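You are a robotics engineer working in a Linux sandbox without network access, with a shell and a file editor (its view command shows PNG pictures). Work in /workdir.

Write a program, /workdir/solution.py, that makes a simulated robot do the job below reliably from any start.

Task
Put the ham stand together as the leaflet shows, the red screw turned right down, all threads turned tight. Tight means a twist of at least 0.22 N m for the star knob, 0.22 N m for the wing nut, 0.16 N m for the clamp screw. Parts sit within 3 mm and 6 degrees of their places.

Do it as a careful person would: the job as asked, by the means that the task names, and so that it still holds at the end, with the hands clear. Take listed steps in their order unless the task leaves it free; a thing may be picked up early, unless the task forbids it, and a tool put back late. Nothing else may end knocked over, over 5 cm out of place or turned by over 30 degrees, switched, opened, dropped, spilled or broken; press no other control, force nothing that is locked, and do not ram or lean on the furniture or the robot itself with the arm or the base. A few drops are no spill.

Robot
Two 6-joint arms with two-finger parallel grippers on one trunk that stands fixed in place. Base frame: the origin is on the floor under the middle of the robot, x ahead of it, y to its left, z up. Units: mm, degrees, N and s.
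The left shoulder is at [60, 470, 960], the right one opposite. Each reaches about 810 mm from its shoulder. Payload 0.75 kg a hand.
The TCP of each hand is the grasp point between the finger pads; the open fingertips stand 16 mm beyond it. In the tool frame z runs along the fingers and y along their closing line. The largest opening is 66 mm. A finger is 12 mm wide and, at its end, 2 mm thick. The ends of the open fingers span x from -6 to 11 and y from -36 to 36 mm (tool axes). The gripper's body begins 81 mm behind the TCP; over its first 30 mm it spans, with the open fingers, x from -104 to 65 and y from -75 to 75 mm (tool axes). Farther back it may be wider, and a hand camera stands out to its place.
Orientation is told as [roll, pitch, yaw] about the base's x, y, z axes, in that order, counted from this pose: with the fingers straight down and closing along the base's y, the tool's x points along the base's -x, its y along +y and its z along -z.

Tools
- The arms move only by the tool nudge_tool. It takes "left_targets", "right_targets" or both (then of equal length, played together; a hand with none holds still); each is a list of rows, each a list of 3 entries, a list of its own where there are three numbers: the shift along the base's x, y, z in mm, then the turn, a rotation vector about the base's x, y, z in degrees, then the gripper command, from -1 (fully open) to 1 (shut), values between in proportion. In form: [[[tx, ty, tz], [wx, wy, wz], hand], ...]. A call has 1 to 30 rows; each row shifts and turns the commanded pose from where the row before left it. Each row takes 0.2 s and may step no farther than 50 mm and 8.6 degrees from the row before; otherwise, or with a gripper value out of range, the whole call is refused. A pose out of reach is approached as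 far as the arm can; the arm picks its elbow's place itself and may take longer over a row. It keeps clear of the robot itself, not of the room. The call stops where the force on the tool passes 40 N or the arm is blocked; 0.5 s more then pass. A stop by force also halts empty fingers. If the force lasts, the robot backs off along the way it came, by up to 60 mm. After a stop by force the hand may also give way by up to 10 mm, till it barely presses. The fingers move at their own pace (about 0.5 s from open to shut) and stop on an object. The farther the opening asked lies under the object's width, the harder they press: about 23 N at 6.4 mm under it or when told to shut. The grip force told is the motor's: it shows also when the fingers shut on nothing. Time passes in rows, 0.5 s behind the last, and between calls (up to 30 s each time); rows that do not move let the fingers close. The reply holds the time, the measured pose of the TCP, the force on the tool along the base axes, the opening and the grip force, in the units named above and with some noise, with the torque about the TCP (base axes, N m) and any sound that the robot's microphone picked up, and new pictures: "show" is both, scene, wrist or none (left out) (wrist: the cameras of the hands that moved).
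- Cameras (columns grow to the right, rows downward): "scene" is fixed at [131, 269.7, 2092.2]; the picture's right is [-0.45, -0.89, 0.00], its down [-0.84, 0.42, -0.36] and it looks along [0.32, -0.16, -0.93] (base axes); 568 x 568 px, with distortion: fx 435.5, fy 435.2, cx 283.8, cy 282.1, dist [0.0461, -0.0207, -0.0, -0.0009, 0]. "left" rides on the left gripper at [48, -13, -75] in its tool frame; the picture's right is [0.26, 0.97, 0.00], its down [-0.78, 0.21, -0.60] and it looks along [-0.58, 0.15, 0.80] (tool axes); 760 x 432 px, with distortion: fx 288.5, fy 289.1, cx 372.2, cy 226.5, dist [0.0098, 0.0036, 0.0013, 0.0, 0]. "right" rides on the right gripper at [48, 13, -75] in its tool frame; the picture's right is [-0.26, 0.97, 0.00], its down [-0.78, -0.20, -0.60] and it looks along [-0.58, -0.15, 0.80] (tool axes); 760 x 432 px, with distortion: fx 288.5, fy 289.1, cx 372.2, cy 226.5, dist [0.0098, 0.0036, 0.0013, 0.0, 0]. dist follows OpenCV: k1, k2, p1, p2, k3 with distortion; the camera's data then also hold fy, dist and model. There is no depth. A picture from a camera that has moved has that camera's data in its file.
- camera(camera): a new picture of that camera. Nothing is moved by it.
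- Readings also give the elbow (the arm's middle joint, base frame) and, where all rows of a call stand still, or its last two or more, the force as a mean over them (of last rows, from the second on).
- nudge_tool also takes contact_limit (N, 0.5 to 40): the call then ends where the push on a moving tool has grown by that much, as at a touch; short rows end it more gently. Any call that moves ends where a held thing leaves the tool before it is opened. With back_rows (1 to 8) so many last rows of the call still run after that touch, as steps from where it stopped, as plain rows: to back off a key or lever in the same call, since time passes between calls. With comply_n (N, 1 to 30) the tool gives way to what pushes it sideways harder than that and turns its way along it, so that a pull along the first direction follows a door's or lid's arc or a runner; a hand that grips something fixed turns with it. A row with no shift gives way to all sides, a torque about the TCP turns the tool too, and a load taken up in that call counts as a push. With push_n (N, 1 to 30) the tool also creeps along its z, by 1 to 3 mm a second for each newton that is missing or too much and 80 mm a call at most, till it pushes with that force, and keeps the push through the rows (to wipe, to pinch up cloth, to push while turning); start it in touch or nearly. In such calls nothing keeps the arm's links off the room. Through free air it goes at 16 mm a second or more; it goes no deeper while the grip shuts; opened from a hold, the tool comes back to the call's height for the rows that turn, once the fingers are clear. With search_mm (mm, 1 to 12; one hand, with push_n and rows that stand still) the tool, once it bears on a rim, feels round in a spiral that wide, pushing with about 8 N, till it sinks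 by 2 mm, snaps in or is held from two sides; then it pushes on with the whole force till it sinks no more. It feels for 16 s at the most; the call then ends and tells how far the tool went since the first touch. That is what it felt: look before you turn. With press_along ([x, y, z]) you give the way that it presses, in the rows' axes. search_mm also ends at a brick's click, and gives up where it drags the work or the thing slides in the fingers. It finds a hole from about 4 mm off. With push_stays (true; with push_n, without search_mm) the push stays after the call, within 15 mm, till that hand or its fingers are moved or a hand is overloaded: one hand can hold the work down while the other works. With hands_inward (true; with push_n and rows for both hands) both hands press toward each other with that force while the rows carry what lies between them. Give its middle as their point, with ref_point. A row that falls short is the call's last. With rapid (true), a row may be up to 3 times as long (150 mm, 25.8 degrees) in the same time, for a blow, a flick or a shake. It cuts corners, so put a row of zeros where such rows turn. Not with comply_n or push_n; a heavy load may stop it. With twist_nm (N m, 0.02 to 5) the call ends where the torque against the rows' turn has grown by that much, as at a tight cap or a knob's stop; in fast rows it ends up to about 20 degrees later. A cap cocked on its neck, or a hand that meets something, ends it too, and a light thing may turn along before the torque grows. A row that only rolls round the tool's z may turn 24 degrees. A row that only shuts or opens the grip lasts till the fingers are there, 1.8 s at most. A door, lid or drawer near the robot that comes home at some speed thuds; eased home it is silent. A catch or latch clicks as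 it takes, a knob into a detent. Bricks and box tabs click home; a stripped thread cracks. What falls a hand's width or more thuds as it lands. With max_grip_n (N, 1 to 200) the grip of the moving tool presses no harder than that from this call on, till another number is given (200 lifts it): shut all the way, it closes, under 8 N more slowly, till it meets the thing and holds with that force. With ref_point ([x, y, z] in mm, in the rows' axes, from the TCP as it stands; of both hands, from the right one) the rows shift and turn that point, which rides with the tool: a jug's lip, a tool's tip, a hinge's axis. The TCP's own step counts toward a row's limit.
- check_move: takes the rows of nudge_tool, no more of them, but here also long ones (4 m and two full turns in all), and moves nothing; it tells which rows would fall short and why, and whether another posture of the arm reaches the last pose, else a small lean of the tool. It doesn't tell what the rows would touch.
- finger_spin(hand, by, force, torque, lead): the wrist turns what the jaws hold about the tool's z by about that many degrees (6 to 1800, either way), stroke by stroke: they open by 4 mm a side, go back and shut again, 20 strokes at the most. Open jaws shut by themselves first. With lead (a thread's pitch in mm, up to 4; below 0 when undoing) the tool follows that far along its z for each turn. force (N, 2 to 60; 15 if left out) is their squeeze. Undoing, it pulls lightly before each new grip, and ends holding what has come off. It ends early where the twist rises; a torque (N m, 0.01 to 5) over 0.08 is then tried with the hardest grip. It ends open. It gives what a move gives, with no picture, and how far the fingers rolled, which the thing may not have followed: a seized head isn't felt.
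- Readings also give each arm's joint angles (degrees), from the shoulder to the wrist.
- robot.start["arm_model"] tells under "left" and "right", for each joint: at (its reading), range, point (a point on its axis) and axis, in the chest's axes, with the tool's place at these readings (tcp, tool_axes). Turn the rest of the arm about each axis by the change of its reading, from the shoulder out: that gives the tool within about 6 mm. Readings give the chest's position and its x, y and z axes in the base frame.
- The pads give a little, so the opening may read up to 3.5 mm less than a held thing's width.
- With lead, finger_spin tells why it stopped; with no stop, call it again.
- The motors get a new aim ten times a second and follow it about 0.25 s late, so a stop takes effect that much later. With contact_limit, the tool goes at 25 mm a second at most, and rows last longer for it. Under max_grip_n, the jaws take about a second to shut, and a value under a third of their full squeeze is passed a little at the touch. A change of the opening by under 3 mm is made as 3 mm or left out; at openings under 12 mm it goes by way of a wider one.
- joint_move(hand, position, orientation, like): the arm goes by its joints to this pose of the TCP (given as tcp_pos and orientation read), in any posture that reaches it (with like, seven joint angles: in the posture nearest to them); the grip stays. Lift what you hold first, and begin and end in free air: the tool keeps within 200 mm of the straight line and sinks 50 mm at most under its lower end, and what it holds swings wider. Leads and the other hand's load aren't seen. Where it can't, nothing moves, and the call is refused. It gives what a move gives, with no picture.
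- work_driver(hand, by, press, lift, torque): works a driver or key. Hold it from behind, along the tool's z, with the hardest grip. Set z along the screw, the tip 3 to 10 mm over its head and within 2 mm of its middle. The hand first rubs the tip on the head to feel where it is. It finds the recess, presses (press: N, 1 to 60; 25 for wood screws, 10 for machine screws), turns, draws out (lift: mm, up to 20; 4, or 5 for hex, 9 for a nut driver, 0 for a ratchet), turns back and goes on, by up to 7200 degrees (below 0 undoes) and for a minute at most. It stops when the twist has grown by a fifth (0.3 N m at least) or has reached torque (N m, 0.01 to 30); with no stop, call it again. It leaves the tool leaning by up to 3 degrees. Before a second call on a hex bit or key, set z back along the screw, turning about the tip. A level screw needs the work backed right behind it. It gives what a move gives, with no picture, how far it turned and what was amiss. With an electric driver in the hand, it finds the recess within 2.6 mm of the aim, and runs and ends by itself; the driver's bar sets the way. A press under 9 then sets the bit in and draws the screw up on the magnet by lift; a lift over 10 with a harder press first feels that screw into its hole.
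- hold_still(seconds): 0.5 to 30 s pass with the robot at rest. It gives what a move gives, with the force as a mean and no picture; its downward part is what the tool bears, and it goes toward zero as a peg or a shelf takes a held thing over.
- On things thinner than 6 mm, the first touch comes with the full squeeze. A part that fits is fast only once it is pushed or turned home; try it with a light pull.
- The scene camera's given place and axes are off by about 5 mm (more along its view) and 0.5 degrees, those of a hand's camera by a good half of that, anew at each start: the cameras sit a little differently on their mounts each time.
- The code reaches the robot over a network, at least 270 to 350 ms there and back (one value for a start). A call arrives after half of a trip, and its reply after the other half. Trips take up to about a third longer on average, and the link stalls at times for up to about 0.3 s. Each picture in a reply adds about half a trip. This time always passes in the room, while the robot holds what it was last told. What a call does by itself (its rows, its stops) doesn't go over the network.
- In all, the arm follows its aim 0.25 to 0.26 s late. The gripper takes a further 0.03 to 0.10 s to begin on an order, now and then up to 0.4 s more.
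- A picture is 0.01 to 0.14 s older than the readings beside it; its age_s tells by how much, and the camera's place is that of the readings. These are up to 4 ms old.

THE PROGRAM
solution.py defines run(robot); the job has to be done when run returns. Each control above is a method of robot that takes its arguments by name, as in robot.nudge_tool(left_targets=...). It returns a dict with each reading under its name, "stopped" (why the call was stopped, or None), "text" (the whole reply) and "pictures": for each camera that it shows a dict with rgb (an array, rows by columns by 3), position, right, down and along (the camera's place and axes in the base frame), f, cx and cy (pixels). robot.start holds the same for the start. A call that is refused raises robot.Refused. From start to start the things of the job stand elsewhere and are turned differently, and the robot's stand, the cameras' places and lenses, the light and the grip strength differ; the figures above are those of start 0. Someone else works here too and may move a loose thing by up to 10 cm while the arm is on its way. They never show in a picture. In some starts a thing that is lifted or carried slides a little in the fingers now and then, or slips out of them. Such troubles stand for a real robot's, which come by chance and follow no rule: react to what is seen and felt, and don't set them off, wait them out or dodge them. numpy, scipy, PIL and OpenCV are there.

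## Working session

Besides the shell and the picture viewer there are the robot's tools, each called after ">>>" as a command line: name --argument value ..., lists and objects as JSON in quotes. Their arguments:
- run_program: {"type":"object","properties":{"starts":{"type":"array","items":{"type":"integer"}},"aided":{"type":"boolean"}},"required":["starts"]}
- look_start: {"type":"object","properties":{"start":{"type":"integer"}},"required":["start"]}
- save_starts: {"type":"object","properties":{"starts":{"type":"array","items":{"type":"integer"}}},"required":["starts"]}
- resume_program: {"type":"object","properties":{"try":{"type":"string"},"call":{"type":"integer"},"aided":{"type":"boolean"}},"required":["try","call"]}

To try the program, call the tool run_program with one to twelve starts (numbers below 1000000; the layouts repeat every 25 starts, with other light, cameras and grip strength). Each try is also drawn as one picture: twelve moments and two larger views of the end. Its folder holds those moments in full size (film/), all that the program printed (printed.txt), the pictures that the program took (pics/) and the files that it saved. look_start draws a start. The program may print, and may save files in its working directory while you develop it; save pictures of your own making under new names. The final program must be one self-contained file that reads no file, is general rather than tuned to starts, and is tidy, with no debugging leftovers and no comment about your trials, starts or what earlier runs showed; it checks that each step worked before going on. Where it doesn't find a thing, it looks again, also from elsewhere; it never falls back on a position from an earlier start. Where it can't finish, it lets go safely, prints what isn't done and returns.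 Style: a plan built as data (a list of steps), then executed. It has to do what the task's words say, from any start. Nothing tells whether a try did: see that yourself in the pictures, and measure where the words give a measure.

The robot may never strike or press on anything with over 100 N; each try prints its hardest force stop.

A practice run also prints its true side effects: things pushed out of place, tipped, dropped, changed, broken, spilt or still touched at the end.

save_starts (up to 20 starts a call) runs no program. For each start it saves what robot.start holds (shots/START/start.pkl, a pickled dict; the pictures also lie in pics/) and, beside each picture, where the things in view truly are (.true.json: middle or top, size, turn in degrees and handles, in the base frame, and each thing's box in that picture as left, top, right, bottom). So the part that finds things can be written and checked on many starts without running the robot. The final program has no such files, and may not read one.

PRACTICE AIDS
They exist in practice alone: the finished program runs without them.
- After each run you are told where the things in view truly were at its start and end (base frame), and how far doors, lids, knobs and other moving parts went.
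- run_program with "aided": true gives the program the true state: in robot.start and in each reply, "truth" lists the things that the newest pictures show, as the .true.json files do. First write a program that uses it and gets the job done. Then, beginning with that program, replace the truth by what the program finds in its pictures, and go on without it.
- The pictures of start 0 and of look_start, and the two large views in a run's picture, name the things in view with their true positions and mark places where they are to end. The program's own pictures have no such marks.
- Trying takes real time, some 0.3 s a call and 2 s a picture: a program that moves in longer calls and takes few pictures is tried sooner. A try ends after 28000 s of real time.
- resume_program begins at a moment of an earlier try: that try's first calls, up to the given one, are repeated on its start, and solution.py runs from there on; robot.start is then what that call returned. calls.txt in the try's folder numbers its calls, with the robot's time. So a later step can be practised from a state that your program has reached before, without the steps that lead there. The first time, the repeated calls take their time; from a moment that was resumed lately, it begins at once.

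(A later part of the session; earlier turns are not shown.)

```bash
cd /workdir && sed -n 1,420p src/80_job.py
```

```text
# ---------------------------------------------------------------------------------------------
# A part in the hand.
# ---------------------------------------------------------------------------------------------
PADS = np.array([(PAD_MIDDLE, side * 12, FINGERTIP - 7) for side in (-1, 1)])
SIGHT_AXES = turn(-28 * EY)         # in the tool's frame: across the camera's sight of the pads, between them, along it
SPIRAL = np.array([0.17 * a * np.array([np.cos(a), np.sin(a), 0]) for a in 3.3 * np.sqrt(np.arange(1, 49))])
CIRCLE = np.array([(np.cos(a), np.sin(a), 0) for a in np.radians(range(0, 360, 60))])


@dataclass
class Held:
    bench: Bench
    part: Part
    arm: Arm
    pinch: Pinch
    holds: list             # the ways in which it may be held: the tool in the part's frame
    misses: list = field(default_factory=list)      # the holds under which it has failed to go into its seat

    def __post_init__(self):
        self.hold, self.opening = self.holds[0], self.arm.opening

    @property
    def pose(self):
        return self.arm.tool @ inverse(self.hold)

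    @property
    def load(self):
        return apply(inverse(self.hold), self.part.shape.skin)

    @property
    def has_width(self):
        """Whether the fingers stand as far apart as the pinch should leave them."""
        return max(self.pinch.width - 6.5, 0.7) < self.arm.opening < self.pinch.width + 5.5

    @property
    def has_shifted(self):
        """Whether the fingers have felt a change since the last look."""
        return abs(self.arm.opening - self.opening) > 1.5

    @property
    def can_be_seated(self):
        lines = twins(self.part.kind)[:, :3, :3] @ unit(np.array(self.pinch.line, float))
        square = abs(lines @ self.hold[:3, 1]).max() > np.cos(np.radians(20 if self.part.shape.symmetry == 6 else 10))
        return square and self.has_width and len(self.misses) < 3

    def slid(self, first, second):
        """How much sliding and pivoting lies between two holds, in mm."""
        motion = inverse(first) @ second
        return norm(apply(motion, PADS.mean(0)) - PADS.mean(0)) + norm(turn_vector(motion)) / 3

    def check(self):
        """Fits the part between the fingers; a slide is believed only if the picture clearly speaks for it."""
        arm, part, kind = self.arm, self.part, self.part.kind
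        if self.has_shifted:
            arm.grip(0)
        view, tool, part.pose = arm.look(self.pinch.width), arm.tool, self.pose
        doubt, blockers = 0.3 if self.has_shifted else 1, self.bench.blockers(part.centre, part)
        self.bench.expect(kind, [view])

        def fitted(hold, spread, reaches, sharp=True):
            return refine({kind: part.shape}, tool @ inverse(hold), [view], spread, reaches, blockers, tool[:3, :3] @ SIGHT_AXES, sharp=sharp)

        def worth(option):
            fit, hold = option
            unlikely = min(0.1 * (slid > 0.1) + 0.007 * slid + 0.02 * age for age, slid in enumerate(self.slid(hold, old) for old in self.holds))
            return 0.7 * fit.share + 0.85 * fit.overlap ** 2 - doubt * unlikely - 0.08 * sum(self.slid(hold, miss) < 2.5 for miss in self.misses)

        down = unit(-tool[2, :3] * (1, 0, 1))
        slides = [self.hold @ pose(-shift) for shift in (4 * EX, -4 * EX, *np.outer((0, 5, 10, 15, 21, -8, -16), down))]
        slides += [self.hold @ about(PADS.mean(0), side * degrees * EY) for degrees in (8, 18, 32, 55) for side in (-1, 1)]
        holds = self.holds + [inverse(fitted(slide, (4, 0.5, 2, 1.5, 8, 1.5), reaches, sharp).pose) @ tool
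                              for slide in slides for reaches, sharp in (((4, 2.5, 1.5), True), ((8, 5, 3, 2), False))]
        fits = [fitted(hold, (0.7, 0.3, 0.3, 0.7, 1.2, 0.7), (1.8, 1.2, 0.9)) for hold in holds]
        judge(kind, fits, [view], blockers, part.centre)
        fit, hold = max(zip(fits, holds), key=worth)
        if arm.opening < 0.7 and (self.pinch.width > 4 or fit.score < GOOD_FIT):
            raise Lost('the part has slipped out of the fingers')
        self.holds = [hold] + [other for other in self.holds if other is not hold]
        part.pose, self.hold, self.opening = fit.pose, inverse(fit.pose) @ tool, arm.opening
        return view

    def lift(self, planner):
        """Raises the part that has just been taken: straight out of a seat, and aslant if something may hang over it."""
        arm, part = self.arm, self.part
        in_seat = norm((part.centre - planner.seat[:3, 3])[:2]) < 6
        ways = max(30, in_seat * (planner.step.entry + 15 - part.pose[2, 3])) * EZ + np.vstack([np.zeros(3), 12 * CIRCLE, 25 * CIRCLE])
        points = np.vstack([finger_skin(arm.opening), self.load])
        stages = [arm.solve(np.array([shifted(arm.tool, share * way) for way in ways])) for share in (0.3, 0.6, 1)]
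        rooms = np.array([planner.room.things.room_for(arm, joints, points) for joints in stages])
        best = np.argmax(np.minimum(rooms, 4).sum(0) - norm(ways, axis=1) / 20 - strain(stages[-1]))
        start, goal = arm.tool, shifted(arm.tool, ways[0 if in_seat or rooms[:, 0].min() > -1 else best])
        arm.slide(goal, 8, free=False)
        if arm.tool[2, 3] < goal[2, 3] - 16:
            arm.slide(start, 8, free=False)
            self.bench.let_go(part.pose)
            raise Lost('the part is stuck fast')
        arm.anchor()

    def enter(self, step, seat):
        """Feels the part onto its post or into its hole; tells whether it went in."""
        arm, shape, entry = self.arm, self.part.shape, shifted(seat, step.depth * EZ)
        underside = shape.high[2] * (seat[2, 2] < 0)
        noses = apply(inverse(self.hold), [(x, 0, underside) for x in {-step.spread, step.spread}])
        over, goals = shifted(entry, 3.5 * EZ) @ self.hold, apply(entry @ self.hold, noses)
        needed = min(3.5, 0.6 * step.depth)

        def sunk():
            return np.min(goals[:, 2] - apply(arm.tool, noses)[:, 2])

        def rub(offsets):
            arm.follow([pressed + arm.fix(touch, noses, goals + offset, LEVEL) - touch for offset in offsets], free=False)

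        arm.slide(over, 6)
        if arm.trim(over, noses, LEVEL, 0.45) > 5 or sunk() < -12:
            return False
        pressed = arm.solve(shifted(arm.tool, -(7 - sunk()) * EZ))
        arm.follow(np.linspace(arm.joints, pressed, 7)[1:], free=False)
        touch = arm.joints
        for offsets in np.split(np.vstack([np.zeros((4, 3)), SPIRAL]), 13):
            if sunk() < needed:
                rub(offsets)
        if step.shallow:
            pressed = arm.solve(shifted(arm.place(pressed), -3 * EZ))
            rub([*3 * CIRCLE, *3 * CIRCLE, np.zeros(3)])
        return sunk() >= needed

    def lower(self, step, drop):
        """Wiggles the part that has just gone in down to where it is let go; tells whether it got there."""
        arm, start, top, goal, stalls = self.arm, self.arm.tool, self.pose[2, 3], drop.pose[2, 3] + drop.fall, 0
        while self.pose[2, 3] > goal + 3 and stalls < 4 and abs(arm.opening - self.opening) < 3:
            heights = np.linspace(self.pose[2, 3], max(self.pose[2, 3] - 11, goal - 2), 7)
            path = arm.solve(np.array([shifted(start, (height - top) * EZ) for height in heights]))
            arm.follow([*(arm.nudged(joints, PADS, (1.5 + stalls) * way) for joints, way in zip(path[1:], CIRCLE)), path[-1]], free=False)
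            stalls = (stalls + 1) * (self.pose[2, 3] > heights[2])
        if not drop.fall and self.pose[2, 3] < goal + 5:
            arm.slide(shifted(start, (goal - 3 - top) * EZ), 4, free=False)
        self.check()
        return self.pose[2, 3] < goal + min(5, 0.6 * step.depth)

    def insert(self, step, drop):
        """Puts the part onto its post or into its hole; tells whether it may be let go."""
        try:
            return self.enter(step, drop.pose) and self.lower(step, drop)
        except Stopped:
            self.check()
            return False

    def touch_down(self, drop):
        tool = shifted(drop.pose, drop.fall * EZ) @ self.hold
        self.arm.slide(shifted(tool, 5 * EZ), 8)
        self.arm.slide(shifted(tool, -3.5 * EZ * (drop.fall == 0)), 3, free=False)


# ---------------------------------------------------------------------------------------------
# Turning a threaded part tight.
# ---------------------------------------------------------------------------------------------
PITCH = 1.25
GRIPS = {'nut': (12, 0, 26), 'knob': (21.5, 8.5, 45), 'screw': (40.5, 7, 35)}    # the grip's height, its depth and the jaws' opening
SWING, STEP = 7.5, 3.75     # degrees a row, at speed and when feeling for the twist
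TWIST_DOUBT = 0.13          # N m that the joints' friction may add to a reading


def crossings(costs, swerves, longest):
    """The cheapest ways of growing length along a ring of rows, with these costs for a change of column: their costs and cells."""
    totals = [costs]
    for _ in range(longest):
        totals.append(costs + np.roll((totals[-1][:, None] + swerves).min(-1), 1, 0))
        cells = [np.unravel_index(totals[-1].argmin(), costs.shape)]
        for total in totals[-2::-1]:
            row, column = cells[-1]
            cells.append((row - 1, (total[row - 1] + swerves[column]).argmin()))
        yield totals[-1].min(), np.transpose(cells)


class Thread:
    """A part on its thread. A leaning hand swings round the axis in strokes: clockwise shut, and back open."""
    leans = box(range(-60, 61, 4), (0,), (0,))[:, :2]   # how the hand may tilt about the jaws' line, and how that line may slant
    steady_elbow = 42   # with the elbow stretched further, the arm wanders
    stage = 4           # the height at which it may be changed to another way of turning
    lift = 0            # how far the hand draws back between strokes
    first = 0           # where on its swing the hand begins the next stroke
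    slack = 70          # how far the hand may swing before a tight part stops it
    watch_every = 4     # strokes
    press = 4           # how much too low the hand is aimed to bear down

    def __init__(self, bench, step):
        self.bench, self.step, self.part, self.home = bench, step, step.part, shifted(bench.seat(step), -step.travel * EZ)
        self.height, self.yaw = self.part.pose[2, 3] - self.home[2, 3], heading(self.part.pose[:3, 0])
        self.opening, self.arm, self.holds = GRIPS[step.kind][2], None, None
        self.lowest, self.at = 0, 0

    def placed(self, height, bearing=0):
        return pose(self.home[:3, 3] + height * EZ, turn(bearing * EZ))

    def level(self, height):
        """The frame of the holds while the part stands so high."""
        return self.placed(height)

    @property
    def tools(self):
        return self.level(self.height) @ self.holds

    def depths(self, rotations):
        """How far the fingertips reach past the grip."""
        return np.full(rotations.shape[:-2], GRIPS[self.part.kind][1])

    def holds_at(self, bearings, leans):
        rotations = hinge(2, bearings) @ hinge(0, leans[..., 1]) @ aim(0, leans[..., 0])
        holds = np.tile(np.eye(4), rotations.shape[:-2] + (1, 1))
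        holds[..., :3, :3], holds[..., :3, 3] = rotations, GRIPS[self.part.kind][0] * EZ - PAD_MIDDLE * rotations[..., 0]
        return backed(holds, FINGERTIP - self.depths(rotations)[..., None])

    def room(self):
        return self.bench.room(self.part)

    def crowding(self, tools):
        """The cost of what the shut fingers come close to."""
        return 0

    def span_cost(self, span):
        return 600 / span + (55 / span) ** 6 if span <= 180 else np.inf

    def options(self):
        """Ways to swing round the part till it is as low as planned: their cost, the arm and the holds."""
        room, holds = self.room(), self.holds_at(np.arange(0, 360, SWING)[:, None], self.leans)
        low, high = (self.level(height) @ holds.reshape(-1, 4, 4) for height in (self.lowest, self.height))
        changes = abs(self.leans[:, None] - self.leans)
        swerves = np.where(changes.max(-1) > 5, np.inf, changes.sum(-1) / 40)
        awkward = np.sum((self.leans / (150, 22)) ** 2, -1) + (self.leans[:, 1] / 23) ** 6
        for arm in self.bench.arms:
            risks = room.risk_along(arm, [low, high, backed(high, max(self.lift, 25))], self.opening)
            costs, some = (risks / 6) ** 2 + (np.maximum(self.steady_elbow - arm.solve(low)[:, 2], 0) / 9) ** 2, np.isfinite(risks)
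            costs[some] += self.crowding(low[some])
            for cost, (rows, columns) in crossings(costs.reshape(holds.shape[:2]) + awkward, swerves, 26):
                leans = cv2.blur(self.leans[columns], (1, 3), borderType=cv2.BORDER_REPLICATE)
                yield cost + self.span_cost(SWING * (len(rows) - 1)), arm, self.holds_at(SWING * rows, leans)

    def plan(self):
        """Chooses how to turn it: all the way down, or only part of the way if that leaves more room."""
        for self.lowest in (0, self.stage) if self.height > 1.5 * self.stage else (0,):
            cost, self.arm, self.holds = min(self.options(), key=lambda option: option[0])
            if cost < 11:
                return
        if cost == np.inf:
            raise Trouble('there is no room to turn it')

    def watch(self, view):
        """Fits how far the part has turned and sunk."""
        part, blockers = self.part, self.bench.blockers(self.part.centre, self.part)
        self.bench.expect(part.kind, [view])
        fits = [refine({part.kind: part.shape}, part.pose @ spun(EZ, yaw), [view], (0.4, 0.4, 2, 0.3, 0.3, 15), (4, 2, 1.2, 0.8), blockers)
                for yaw in np.arange(0, 360 / part.shape.symmetry, 30)]
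        judge(part.kind, fits, [view], blockers)
        fit = max(fits, key=lambda fit: fit.score + 0.03 * (fit is fits[0]))
        if fit.score < GOOD_FIT:
            raise Trouble('it is not to be seen on its thread')
        self.height, self.yaw = max((self.height + fit.pose[2, 3] - self.home[2, 3]) / 2, 0), heading(fit.pose[:3, 0])
        part.pose = self.placed(self.height, self.yaw)

    def swing_back(self, is_down):
        """Opens the hand and takes it to where the next stroke begins."""
        way = np.linspace(self.at, self.first, abs(self.first - self.at) + 1).astype(int)
        rising = [backed(self.tools[self.at], back) for back in np.arange(11, self.lift * is_down, 11)]
        self.arm.width, self.at = self.opening, self.first
        self.arm.follow(self.arm.solve(np.array([*rising, *backed(self.tools[way], self.lift)])), wait=True)

    def close_in(self):
        """Brings the open fingers round the part; tells whether they got there."""
        return self.arm.trim(self.tools[self.at], PADS, LEVEL, 1.1) < 4

    @property
    def turned(self):
        """How far the hand has swung since the stroke began."""
        return 90 + wrap(heading(self.tools[self.at, :3, 1]) - heading(self.arm.tool[:3, 1]) - 90)

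    @property
    def twist(self):
        return self.arm.torque[2]

    def path(self):
        """The postures of the next stroke: the hand sinks with the thread, and bears down until that must have bitten."""
        tools = self.tools[self.at:]
        sinking = np.minimum(np.arange(len(tools)) * SWING * PITCH / 360, self.height)
        if self.height > self.step.travel - 1.5:
            sinking += self.press + np.clip(tools[0, 2, 3] - self.arm.tool[2, 3], 0, 4)
        return self.arm.solve(shifted(tools, -np.outer(sinking, EZ)))

    def rush(self, path):
        """Swings at speed; tells whether nothing hindered that."""
        try:
            self.arm.follow(path[1:], free=False, wait=True, twist_nm=1.25 * self.step.twist)
        except Stopped as stop:
            if stop.is_twist or stop.is_slip:
                return False
            raise
        return True

    def lean_on(self, path):
        """Swings on step by step; tells the hardest twist that the part has stood."""
        arm, hardest = self.arm, 0
        steps = np.linspace(path[:-1], path[1:], round(SWING / STEP) + 1, axis=1)[:, 1:].reshape(-1, 6)
        arm.grip(0)
        opening = arm.opening
        try:
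            for joints in steps[max(round(self.turned / STEP), 0):][:round(self.slack / STEP)]:
                arm.follow([joints], free=False)
                hardest = max(hardest, self.twist)
                if hardest > self.step.twist + 2 * TWIST_DOUBT or arm.opening < opening - 5:
                    break
        except Stopped as stop:
            if not stop.is_slip:
                raise
        return max(hardest, self.twist)

    def stroke(self, gently):
        """One swing; tells whether the part has stood the whole twist."""
        path, self.arm.width = self.path(), 0
        if not gently and self.rush(path) and self.twist < self.step.twist + TWIST_DOUBT:
            return False
        return self.lean_on(path) > self.step.twist + TWIST_DOUBT

    def work(self):
        """Strokes as far down as planned; tells whether the part has stood the twist twice running."""
        stood = 0
        for count in range(1, int(2.5 * 360 * (self.height + 3) / PITCH / SWING / len(self.holds)) + 6):
            is_in = self.close_in()
            if is_in:
                stood, turned = (stood + 1) * (self.stroke(stood > 0) and self.height < 2.5), self.turned
                self.yaw, self.height = self.yaw - turned, max(self.height - PITCH * turned / 360, 0)
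                self.part.pose = self.placed(self.height, self.yaw)
                self.at = int(np.clip(self.at + round(turned / SWING), 0, len(self.holds) - 1))
            self.swing_back(True)
            if stood == 2 or self.height < self.lowest:
                return stood == 2
            if count % self.watch_every == 0 or stood or not is_in:
                self.watch(self.arm.look())
        raise Trouble('it does not come tight')

    def tighten(self):
        tight = False
        while not tight:
            self.plan()
            self.at = self.first
            start = backed(self.tools[self.at], self.lift)
            self.bench.go(self.arm, self.arm.solve(backed(start, max(25 - self.lift, 0))), self.bench.room(), opening=self.opening)
            try:
                self.arm.slide(start, 8)
                tight = self.work()
            finally:
                self.bench.withdraw(self.arm, self.opening, max(25 - self.lift, 0))


class WingNut(Thread):
    """With their tips on the foot, the fingers pinch the hub and slip on against the wings when it gets hard."""
    leans = box(range(-55, 56, 5), range(-30, 31, 5), (0,))[:, :2]
    stage = 1
    steady_elbow = 52
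    slack = 130
    watch_every = 1
    press = 5

    @property
    def lift(self):
        return 33 + self.height

    @property
    def first(self):
        """The first hold that lies well enough between the wings."""
        leads = (heading(self.holds[:, :3, 1].T) - self.yaw) % 180
        overlaps = abs(leads - 88) - 50 + 0.45 * angle(self.holds[:, :3, 2], -EZ)
        return np.argmin(np.arange(len(leads)) + np.maximum(overlaps, 0) ** 2 / 6)

    def level(self, height):
        return self.placed(0)

    def depths(self, rotations):
        lowest = (rotations[..., 2, :] @ box((-4.5, 6), (-10, 10), (0,)).T).min(-1)
        return (GRIPS['nut'][0] + lowest) / -rotations[..., 2, 2]

    @property
    def boss(self):
        return apply(self.bench.seat(step_for('foot')), PARTS['foot'].pieces[1])

    def room(self):
        return self.bench.room(self.part, step_for('foot').part, besides=[self.boss])

    def crowding(self, tools):
        return np.exp(3.3 - 0.8 * Relief([self.boss]).clearance(tools, finger_skin(16)))

    def watch(self, view):
        foot, due, centre = step_for('foot').part, self.bench.seat(step_for('foot')), self.part.centre
        still, moved = (refine({'foot': foot.shape}, due, [view], (spread, spread, 0.2, 0.1, 0.1, spread / 3), (6, 3, 2, 1.2),
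                               self.bench.blockers(centre, foot)) for spread in (0.5, 3))
        if moved.share > still.share + 0.1 and norm(apply(moved.pose @ inverse(due), centre) - centre) > 3.5:
            raise Trouble('the stand has slid')
        super().watch(view)

    def span_cost(self, span):
        """Only a swing of about half a turn meets the wings however they stand."""
        return max(185 - span, 0) / 4 + 30 * (span < (140 if self.lowest else 175)) if span > 110 else np.inf

    def close_in(self):
        arm, start = self.arm, shifted(self.tools[self.first], 6 * EZ)
        if self.at != self.first:
            self.swing_back(False)
        arm.slide(start, 8, free=False)
        if arm.tool[2, 3] > start[2, 3] + 7:
            return False
        arm.anchor()
        if arm.trim(start, PADS, np.diag([1, 1, 0.4]), 1.1) > 4:
            return False
        arm.follow(self.path()[:1], free=False)
        return arm.tool[2, 3] < self.tools[self.at, 2, 3] + 4

    def path(self):
        return self.arm.solve(shifted(self.tools[self.at:], -self.press * EZ))
```

```bash
cd /workdir && sed -n 420,652p src/80_job.py
```

```text
# ---------------------------------------------------------------------------------------------
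# Carrying out a step.
# ---------------------------------------------------------------------------------------------
class Job(Bench):
    held = None

    def do(self, step):
        """Works until the step is seen to be done, going on from whatever state a mishap leaves."""
        self.shunned, self.looked_after, views, knocks, tight = [], [], [], 0, False
        for _ in range(24):
            try:
                if not views and not self.held:
                    views = self.study_seat(step)
                if step.part not in self.parts:
                    step.part = self.next_part(step)
                if not step.part.seated:
                    planner, tight = Planner(self.arms, self.room(step.part), step, self.seat(step)), False
                    self.held = self.held or self.take(step.part, planner)
                    self.deliver(planner, views)
                if step.part.seated and not self.confirm(step):
                    views = []
                elif step.part.seated:
                    if not step.twist or tight and step.part.pose[2, 3] < step.home[2, 3] + 2:
                        return
                    (WingNut if step.kind == 'nut' else Thread)(self, step).tighten()
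                    tight = True
            except Trouble as trouble:
                print(f'{step.name}: {trouble}')
                knocks += isinstance(trouble, Stopped) and not trouble.is_slip
                if knocks > 2:
                    raise GiveUp('the arm keeps running into something') from trouble
                if isinstance(trouble, Lost):
                    self.give_up_on(step)
                if isinstance(trouble, (Stopped, Lost)) and not self.held:
                    views = []
        raise GiveUp('too many tries')

    def give_up_on(self, step):
        """Deals with a part that has gone astray: it may have dropped into its seat, or lie anywhere near."""
        part, dropped, self.held = step.part, self.held, None
        if dropped and norm((part.centre - apply(self.seat(step), part.shape.middle))[:2]) < 12:
            part.seated, part.pose = True, self.seat(step)
        else:
            self.forget(part)

    def seat(self, step):
        host = step_for(step.host)
        return nearest_twin(host.kind, host.part.pose, host.seat) @ inverse(host.seat) @ step.seat if host else self.board @ step.seat

    def study_seat(self, step):
        """Two close views of the post or hole that a part goes to."""
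        views = self.looks_at(apply(self.seat(step), step.depth * EZ), (110, 140, 180), 2)
        self.follow_board(step.seat[:3, 3], views)
        self.fit_seat(step, views)
        return views

    def fit_board(self, place, views, guess=np.eye(4), spread=1.5):
        reaches = (12, 8, 5) * (spread > 3) + (3, 2, 1.2, 1.2)
        return refine(STAND, guess, views, (spread, spread, 0.3, 0.05, 0.05, spread / 4), reaches, self.blockers(place))

    def follow_board(self, place, views):
        """If close views of a place hint that the mat has slid, looks from afar, and lets the world's frame go with it."""
        near, far = self.fit_board(place, views), self.fit_board(place, views, spread=6)
        if views and (far.share > near.share + 0.08 or near.share < 0.4 or norm(apply(near.pose, place) - place) > 3):
            wide = self.looks_at(place * (0, 0.7, 0) + DECK * EZ, (240, 300), 3, views[0].arm)
            guesses = [np.eye(4), far.pose, pose(board_centre(wide + views, np.zeros(3), 60))]
            fit = max((self.fit_board(place, wide + views, guess, 9) for guess in guesses), key=lambda fit: fit.share)
            if fit.share > 0.4 and norm(apply(fit.pose, place) - place) > 2:
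                for arm in self.arms:
                    rebase(arm, [view for view in views if view.arm is arm], inverse(fit.pose))

    def fit_seat(self, step, views):
        """Fits the board, and the part that has the step's hole."""
        place, host = step.seat[:3, 3], step_for(step.host)
        fit = self.fit_board(place, views)
        self.board = fit.pose if fit.share > 0.4 and norm(apply(fit.pose, place) - place) < 4 else np.eye(4)
        if host:
            due = self.board @ host.seat
            fit = refine({host.kind: host.part.shape}, due, views, (1, 1, 0.3, 0.2, 0.2, 1), (3, 2, 1.2, 1.2), self.blockers(place, host.part))
            host.part.pose = fit.pose if fit.share > 0.4 and displacement(host.kind, due, fit.pose) < 4 else due

    def next_part(self, step):
        """The loose part of the step's kind that is in its seat already, or else the easiest to build in."""
        if self.missing(step.kind):
            self.search(step.kind)
        loose = [part for part in self.parts if part.kind == step.kind and not part.seated]
        for part in loose:
            if step.accepts(inverse(self.seat(step)) @ part.pose):
                part.seated = True
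                return part
        if len(loose) > 1:
            loose.sort(key=lambda part: Planner(self.arms, self.room(part), step, self.seat(step)).pick(part.pose).cost)
        if not loose:
            raise GiveUp('the part is nowhere to be seen')
        return loose[0]

    def approach(self, part, planner):
        """Brings an open hand before a part and looks until the pick is sure."""
        views = []
        for _ in range(6):
            pick, planned = planner.pick(part.pose), part.pose
            if pick.cost == np.inf:
                self.locate(part, self.looks_at(part.centre, (120, 160, 210), 3))
                raise Trouble('there is no way to take hold of the part')
            arm, before = pick.arm, backed(pick.tool, 40)
            views = [view for view in views if view.arm is arm]
            if not views:
                views = self.looks_at(part.centre, (120, 160, 210), 1, arm, [(before @ arm.mount)[:3, 3]])
                self.locate(part, views)
            if displacement(part.kind, planned, part.pose) < 7:
                with self.shunning(pick.tool):
                    self.go(arm, arm.solve(before), self.room(), opening=pick.opening)
                views.append(arm.look())
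                self.locate(part, views)
                self.catch_up(part, views)
                motion = part.pose @ inverse(planned)
                pick.tool, pick.pose = motion @ pick.tool, motion @ pick.pose
                if displacement(part.kind, planned, part.pose) < 7 and pick_risk(planner.room, arm, pick.tool[None], pick.opening) < np.inf:
                    return pick
                self.shunned.append(pick.tool)
        raise Trouble('the views of the part do not agree')

    @contextmanager
    def shunning(self, tool):
        """Keeps later plans away from a tool pose if there is trouble with it now."""
        try:
            yield
        except Trouble:
            self.shunned.append(tool)
            raise

    def take(self, part, planner):
        pick = self.approach(part, planner)
        arm, pinch = pick.arm, pick.grasp.pinch
        with self.shunning(pick.tool):
            try:
                for back, pace in ((14, 12), (-0.5, 5)):
                    arm.slide(backed(pick.tool, back), pace)
                    miss = arm.trim(backed(pick.tool, back), PADS, pick.tool[:3, :3] * (1, 1, 0.35 if back < 0 else 0.1), 0.6)
                if miss > 3:
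                    raise Trouble('the hand is held up')
                arm.grip(0)
                as_it_lay, line = inverse(pick.pose) @ arm.tool, unit(np.array(pinch.line, float))
                squared_up = about(pinch.point, swing(as_it_lay[:3, 1], line * np.sign(line @ as_it_lay[:3, 1]))) @ as_it_lay
                holds = [shifted(hold, hold[:3, 1] * (hold[:3, 1] @ (pinch.point - hold[:3, 3]))) for hold in (squared_up, as_it_lay)]
                held = Held(self, part, arm, pinch, holds)
                if not held.has_width:
                    raise Trouble('the fingers have missed their hold')
            except Trouble:
                self.withdraw(arm, pick.opening)
                raise
            self.held = held
            held.lift(planner)
        held.check()
        return held

    def withdraw(self, arm, opening, distance=35):
        arm.relax()
        arm.grip(opening)
        arm.anchor()
        arm.slide(backed(arm.tool, distance), 8)

    def let_go(self, placement, seated=False):
        held, self.held = self.held, None
        held.part.pose, held.part.seated = placement, seated
        self.withdraw(held.arm, held.pinch.opening)

    def deliver(self, planner, views):
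        """Takes the held part to its seat, or to a place for a new hold."""
        held, step, arm = self.held, planner.step, self.held.arm
        if held.has_shifted:
            held.check()
        for _ in range(8):
            drop, planned = planner.drop(arm, held.hold, held.pinch, held.can_be_seated), held.hold
            if drop.cost == np.inf:
                raise GiveUp('there is no place to bring the part to')
            hover = shifted(drop.pose, (step.depth * drop.is_seat + HOVER) * EZ) @ held.hold
            with self.shunning(hover):
                self.go(arm, arm.solve(hover), planner.room, held.load)
            view = held.check()
            if displacement(step.kind, inverse(planned), inverse(held.hold)) > 4:
                continue
            if not drop.is_seat:
                self.shunned.append(drop.pose @ held.hold)
                held.touch_down(drop)
                return self.let_go(drop.rest)
            self.fit_seat(step, views + [view])
            drop.pose = self.seat(step) @ inverse(planner.seat) @ drop.pose
            if held.insert(step, drop):
                return self.let_go(drop.pose if step.twist else self.seat(step), seated=True)
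            held.misses.append(held.holds[0])
            arm.relax()
            arm.slide(shifted(arm.tool, max(hover[2, 3] - arm.tool[2, 3], 20) * EZ), 8)
            held.check()
        raise Trouble('the part keeps shifting in the fingers')

    def confirm(self, step):
        """Tells whether the step's part is seen in its seat, or on its thread; if not, it counts as loose again."""
        part, views, expected = step.part, [], inverse(self.seat(step)) @ step.part.pose
        spread, yaws = ((1, 1, 3, 2, 2, 20), range(0, 360 // part.shape.symmetry, 30)) if step.twist else ((1.5, 1.5, 2, 3, 3, 2), [0])
        for enough in (GOOD_FIT + 0.1, GOOD_FIT - 0.2):
            views += self.looks_at(part.centre, (120, 150, 190), 2, unlike=[view.pose[:3, 3] for view in views])
            self.follow_board(step.seat[:3, 3], views)
            self.fit_seat(step, views)
            self.expect(part.kind, views)
            seat, blockers = self.seat(step), self.blockers(part.centre, part)
            fits = [refine({part.kind: part.shape}, seat @ expected @ spun(EZ, yaw), views, spread, (5, 3, 2, 1.2, 1.2), blockers) for yaw in yaws]
            fit = judge(part.kind, fits, views, blockers)[0]
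            if fit.score > enough and step.accepts(inverse(seat) @ fit.pose):
                part.pose = fit.pose
                break
        else:
            part.seated = False
            self.locate(part, views)
        part.seated = step.accepts(inverse(seat) @ part.pose)
        if part.seated:
            part.pose = pose(seat[:3, 3] * (1, 1, 0) + part.pose[2, 3] * EZ, turn(heading(part.pose[:3, 0]) * EZ)) if step.twist else seat
        return part.seated

    def stand_down(self):
        """Puts down what is still held and takes the hands away."""
        with suppress(Trouble):
            if self.held:
                held, room = self.held, self.room(self.held.part)
                step = next(step for step in PLAN if step.part is held.part)
                drop = Planner(self.arms, room, step, self.seat(step)).drop(held.arm, held.hold, held.pinch, False)
                self.go(held.arm, held.arm.solve(shifted(drop.pose, HOVER * EZ) @ held.hold), room, held.load)
                held.touch_down(drop)
                self.let_go(drop.rest)
        if self.held:
            self.let_go(self.held.pose)
        self.park()
```

```bash
cd /workdir && cat src/70_bench.py
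```

```text
# ---------------------------------------------------------------------------------------------
# What is known of the workplace, and the looks that find it out.
# ---------------------------------------------------------------------------------------------
KIT = {'foot': 1, 'nut': 2, 'cradle': 1, 'dish': 1, 'pin': 2, 'ring': 2, 'column': 2, 'yoke': 1, 'sleeve': 2, 'bar': 1,
       'knob': 2, 'screw': 1}
STAND = {'board': BOARD, 'post': POSTS}
UNSURVEYED = ([box((-130, 232), (200, 600), (0, 100)), box((-130, 232), (-660, -50), (0, 85)),
               plate([(125, 0), (390, 0), (300, 270)], 290) - 160 * EY]
              + [lathe([(14, 0), (14, ROD_TOP + 10)], (x, ROD_Y)) for x in (-ROD_X, ROD_X)])
# The left arm's survey: the spot looked at, the bearing from the arm's own and the tilt; the right one's is mirrored.
SURVEY = [(120, 560, 0, 10), (-40, 520, 35, -10), (-20, 380, -30, -10), (130, 400, 20, 20), (110, 250, -35, 25),
          (-30, 250, 25, 0), (40, 150, 10, 25), (0, 60, -15, 20), (30, -20, 15, 40), (-20, 130, -40, 30),
          (60, 330, -60, 15), (60, 450, 55, 25)]
GOOD_FIT, SURE_FIT = 0.5, 0.75
USUAL_SIDE = {kind: -400 if kind in ('foot', 'nut', 'cradle', 'dish', 'pin', 'screw') else 400 for kind in KIT}


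@dataclass(eq=False)
class Part:
    kind: str
    pose: np.ndarray
    seated: bool = False

    @property
    def shape(self):
        return PARTS[self.kind]

    @property
    def centre(self):
        return apply(self.pose, self.shape.middle)

    def is_inside(self, other):
        inside = other.shape.distance(apply(inverse(other.pose) @ self.pose, self.shape.core)) < 0
        return inside.mean() > 0.3 and not any(other.shape.hollow)


def board_centre(views, around, reach):
    """Where the views together show most of a board's top."""
    grid = np.moveaxis(np.mgrid[-reach - 80:reach + 80:3, -reach - 210:reach + 210:3, DECK:DECK + 1][..., 0], 0, -1) + around
    evidence = sum(view.shows(grid) * (view.chance('board', view.project(grid)) - 0.4) for view in views)
    score = cv2.blur(evidence, (133, 50), borderType=cv2.BORDER_CONSTANT)
    if score.max() < 0.15:
        raise Lost('the board is not in sight')
    return grid[np.unravel_index(score.argmax(), score.shape)] - DECK * EZ


def settled(kind, placement):
    """A part's pose without the slight tilt that a fit gives to what in truth lies flat."""
    shape, up = PARTS[kind], placement[2, :3]
    lies = [EZ, -EZ] + ([EY, -EY] if shape.symmetry else [unit(up * (1, 1, 0) + 1e-9)])
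    nearest = min(lies, key=lambda lie: angle(lie, up))
    if np.radians(angle(nearest, up)) * shape.radius > 0.9:
        return placement
    return about(apply(placement, shape.middle), swing(placement[:3, :3] @ nearest, EZ)) @ placement


class Bench:
    def __init__(self, robot):
        self.arms = [Arm(robot, side) for side in SHOULDERS]
        self.parts, self.board, self.scenery, self.busy = [], np.eye(4), UNSURVEYED, None
        self.shunned, self.looked_after, self.last_seen = [], [], {}

    def room(self, *without, besides=()):
        parts = [apply(part.pose, piece) for part in self.parts if part not in without for piece in part.shape.pieces]
        return Room([*self.scenery, *besides, *parts, *(apply(self.board, piece) for piece in POSTS.pieces)], self.shunned)

    def blockers(self, near, without=None):
        """What may hide something at this point."""
        return ([(part.shape, part.pose) for part in self.parts if part is not without and norm(part.centre - near) < 220]
                + [(FURNITURE, np.eye(4))] + [(shape, self.board) for shape in STAND.values() if without is not None])

    def expect(self, kind, views):
        """Has the views take for this kind whatever is like it and is not known to be something else."""
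        known = [(part.shape, part.pose) for part in self.parts] + [(POSTS, self.board)]
        for view in views:
            view.expect(kind, known)

    def go(self, arm, goal, room, load=np.zeros((0, 3)), opening=None):
        """Takes an arm to a posture, the other one having made way; empty fingers narrow before that, or widen after it."""
        if self.busy not in (None, arm):
            self.park()
        self.busy, opening = arm, arm.width if opening is None else opening
        if opening < arm.width:
            arm.grip(opening)
        arm.travel(route(arm, room.whole, goal, np.vstack([finger_skin(arm.opening), load])))
        if opening > arm.width:
            arm.grip(opening)

    def park(self):
        """Takes the arm that is at work out of the way, by a tighter way than usual if it seems to be boxed in."""
        if self.busy:
            arm, relief = self.busy, self.room().whole
            try:
                stops = route(arm, relief, arm.parked, finger_skin(arm.opening))
            except NoWay:
                stops = route(arm, relief, arm.parked, finger_skin(arm.opening), leniency=6)
            arm.travel(stops)
            self.busy = None

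    def find_board(self):
        """Lifts both hands well over the counter and looks for the board from there, and from elsewhere if need be."""
        views = []
        for arm in self.arms:
            arm.travel([np.clip(arm.solve(shifted(arm.tool, 50 * EZ)), JOINT_LOW, JOINT_HIGH), arm.parked])
        for reach, tilt in ((290, 15), (240, 30), (330, 5)):
            for arm in self.arms:
                for bearing in (10, 35, 60):
                    arm.travel([backward(pose([reach, 0, 235], aim(0, tilt))) - arm.hand * bearing * np.eye(6)[0]])
                    views.append(arm.look())
                arm.travel([arm.parked])
            with suppress(Lost):
                return board_centre(views, np.array([480, 80, COUNTER]), 300)
        raise GiveUp('the board is nowhere to be seen')

    def sweep(self, arm):
        """Views of all that lies on an arm's side of the counter."""
        room, views = self.room(), []
        for x, y, bearing, tilt in SURVEY:
            target = np.array([x, arm.hand * y, 0.0])
            for more in range(0, 60, 5):
                rotation = aim(heading(target - arm.base[:3, 3]) + arm.hand * bearing, tilt + more)
                sight = rotation @ arm.mount[:3, :3] @ unit(np.array([0, -0.42, 1]))
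                eye = target + sight / sight[2] * ((275 if y > 330 else 330) - 1.5 * more)
                joints = arm.solve(pose(eye - rotation @ arm.mount[:3, 3], rotation))
                if leeway(joints) > 0 and room.whole.room_for(arm, joints[None], finger_skin(WIDEST))[0] > 13:
                    with suppress(NoWay):
                        self.go(arm, joints, room, opening=WIDEST)
                        views.append(arm.look())
                    break
        return views

    def survey(self):
        """Calibrates both arms on the board and finds the leaflet and the parts."""
        centre, views = self.find_board(), []
        for arm in self.arms:
            rebase(arm, [], pose(-centre))
        for arm in self.arms:
            own = self.sweep(arm)
            level(arm, own, calibrate(arm, own))
            fit = refine(STAND, pose(board_centre(own, np.zeros(3), 60)), own, (9, 9, 0.3, 0.03, 0.03, 2), (10, 6, 3, 2, 1.2, 1.2))
            if fit.share < 0.4:
                raise Trouble('the board is not where it seemed to be')
            rebase(arm, own, inverse(fit.pose))
            views += own
        self.scenery = [apply(find_leaflet(views), LEAFLET_STAND)]
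        self.spot(KIT, views)
        for kind in filter(self.missing, KIT):
            self.search(kind, views)

    def missing(self, kind):
        return KIT[kind] - sum(part.kind == kind for part in self.parts)

    def spot(self, kinds, views):
        """Adds the missing parts of these kinds that the views show, and looks more closely where they leave doubt."""
        found, barred = hulls(views), Relief(self.scenery + CLUTTER)
        for closely, kind in itertools.product((False, True), sorted(kinds, key=lambda kind: -PARTS[kind].radius)):
            shape, (points, votes) = PARTS[kind], found[kind]
            votes = votes * (points[:, 2] > barred.height(points))
            for _ in range(4):
                for part in self.parts:
                    votes = votes * (part.kind != kind or shape.distance(apply(inverse(part.pose), points)) > 9)
                if not self.missing(kind) or votes.sum() < 2:
                    break
                centre = likeliest(shape, points, votes)
                close = self.looks_at(centre, (170, 220), 3) if closely else []
                self.expect(kind, close * (len(kinds) == 1))
                fit = identify(kind, centre, views + close, self.blockers(centre, kind))
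                part = Part(kind, settled(kind, fit.pose))
                is_new = not any(part.is_inside(other) for other in self.parts)
                is_borne = self.room().whole.clearance(part.pose[None], shape.skin)[0] < 10 and part.centre[2] > barred.height(part.centre)
                if fit.score > (0.45 if closely else 0.53) and is_new and is_borne:
                    self.parts.append(part)
                else:
                    votes = votes * (norm(points - centre, axis=1) > 1.3 * shape.radius)

    def look_at(self, arm, target, distances, unlike, room):
        """A view of a point, from well aside of some other places; None if the arm has no such outlook."""
        joints, cameras, space = lookouts(arm, room.whole, target, distances)
        sights = target - cameras[:, :3, 3]
        apart = np.min([angle(sights, target - eye) for eye in unlike] + [np.full(len(joints), 50)], axis=0)
        way = norm((joints - arm.joints) * (1, 1, 1, 0.5, 0.5, 0.5), axis=1)
        for k in np.argsort(way / 8 - apart + norm(sights, axis=1) / 6 - space + 5 * strain(joints))[:3]:
            with suppress(NoWay):
                self.go(arm, joints[k], room, opening=WIDEST)
                return arm.look()

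    def looks_at(self, target, distances, count, arm=None, unlike=()):
        arm = arm or min(self.arms, key=lambda arm: norm(arm.base[:3, 3] - target))
        room, views = self.room(), []
        for _ in range(count):
            view = self.look_at(arm, target, distances, [*unlike, *(view.pose[:3, 3] for view in views)], room)
            views += [view] if view else []
        return views

    def locate(self, part, views):
        """Fits a loose part anew about where it is thought to be, whichever way up it lies there."""
        if not views:
            raise Lost('there is no place to look at the part from')
        kind, blockers = part.kind, self.blockers(part.centre, part)
        self.expect(kind, views)
        guesses = [part.pose] + [part.pose @ about(part.shape.middle, 180 * EX)] * (kind == 'column')
        fits = [refine({kind: part.shape}, guess, views, (5, 5, 3, 8, 8, 12), (6, 3, 2, 1.2, 1.2), blockers, grounded=True)
                for guess in guesses]
        fit = judge(kind, fits, views, blockers)[0]
        if fit.score < SURE_FIT:
            other = identify(kind, apply(fit.pose, part.shape.bulk), views, blockers)
            fit = other if other.score > fit.score + 0.03 else fit
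        found = Part(kind, settled(kind, nearest_twin(kind, fit.pose, part.pose)))
        is_other = (norm(found.centre - part.centre) > 25 + part.shape.radius / 2
                    or any(found.is_inside(other) for other in self.parts if other.seated))
        if fit.score < GOOD_FIT or presence(kind, fit.pose, views[-1], blockers) < 0.4 or is_other:
            raise Lost('the part is not where it was')
        part.pose = found.pose

    def forget(self, part):
        self.parts.remove(part)
        self.last_seen[part.kind] = part.centre

    def catch_up(self, part, views):
        """Looks after the loose neighbours of a part that the views miss in their places."""
        for other in self.parts:
            if other not in (part, *self.looked_after) and not other.seated and norm(other.centre - part.centre) < 200:
                self.expect(other.kind, views)
                shares = [presence(other.kind, other.pose, view, self.blockers(other.centre, other)) for view in views]
                if min(shares) < 0.1 and not any(0.4 < share < 1 for share in shares):
                    self.looked_after.append(other)
                    try:
                        self.locate(other, self.looks_at(other.centre, (150, 210), 2))
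                    except Lost:
                        self.forget(other)
                        self.search(other.kind)
                    raise Trouble(f'a {other.kind} beside it seems to have been moved')

    def search(self, kind, views=()):
        """Looks for missing parts of a kind, each time where they are likeliest to have escaped the views so far."""
        relief, cells = self.room().whole, np.mgrid[-122:200:32, -640:641:32, :1].reshape(3, -1).T.astype(float)
        cells[:, 2] = ground().height(cells) + 6
        cells = cells[relief.height(cells) < cells[:, 2] + 25]
        away = norm(cells[:, None] - cells, axis=-1)
        if kind in self.last_seen:
            odds = (1 + np.sum((cells - self.last_seen.pop(kind))[:, :2] ** 2, 1) / 110 ** 2) ** -1.5
        else:
            odds = 1.0 + 4 * (cells[:, 1] * USUAL_SIDE[kind] > 0)
        fresh, views = views, []
        for _ in range(25):
            for view in fresh:
                eye = view.pose[:3, 3]
                in_sight = view.shows(cells) & relief.lets_see(eye, cells)
                odds *= 1 - 0.55 * in_sight * np.minimum(230 / norm(cells - eye, axis=1), 1) ** 2
            best = np.argmax(np.exp(-(away / 60) ** 2) @ odds ** 2)
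            odds[away[best] < 50] *= 0.6
            fresh = self.looks_at(cells[best], (190, 240, 290), 2, unlike=[view.pose[:3, 3] for view in views])
            views = views[-2:] + fresh
            self.expect(kind, views)
            self.spot([kind], views)
            if not self.missing(kind):
                return
```

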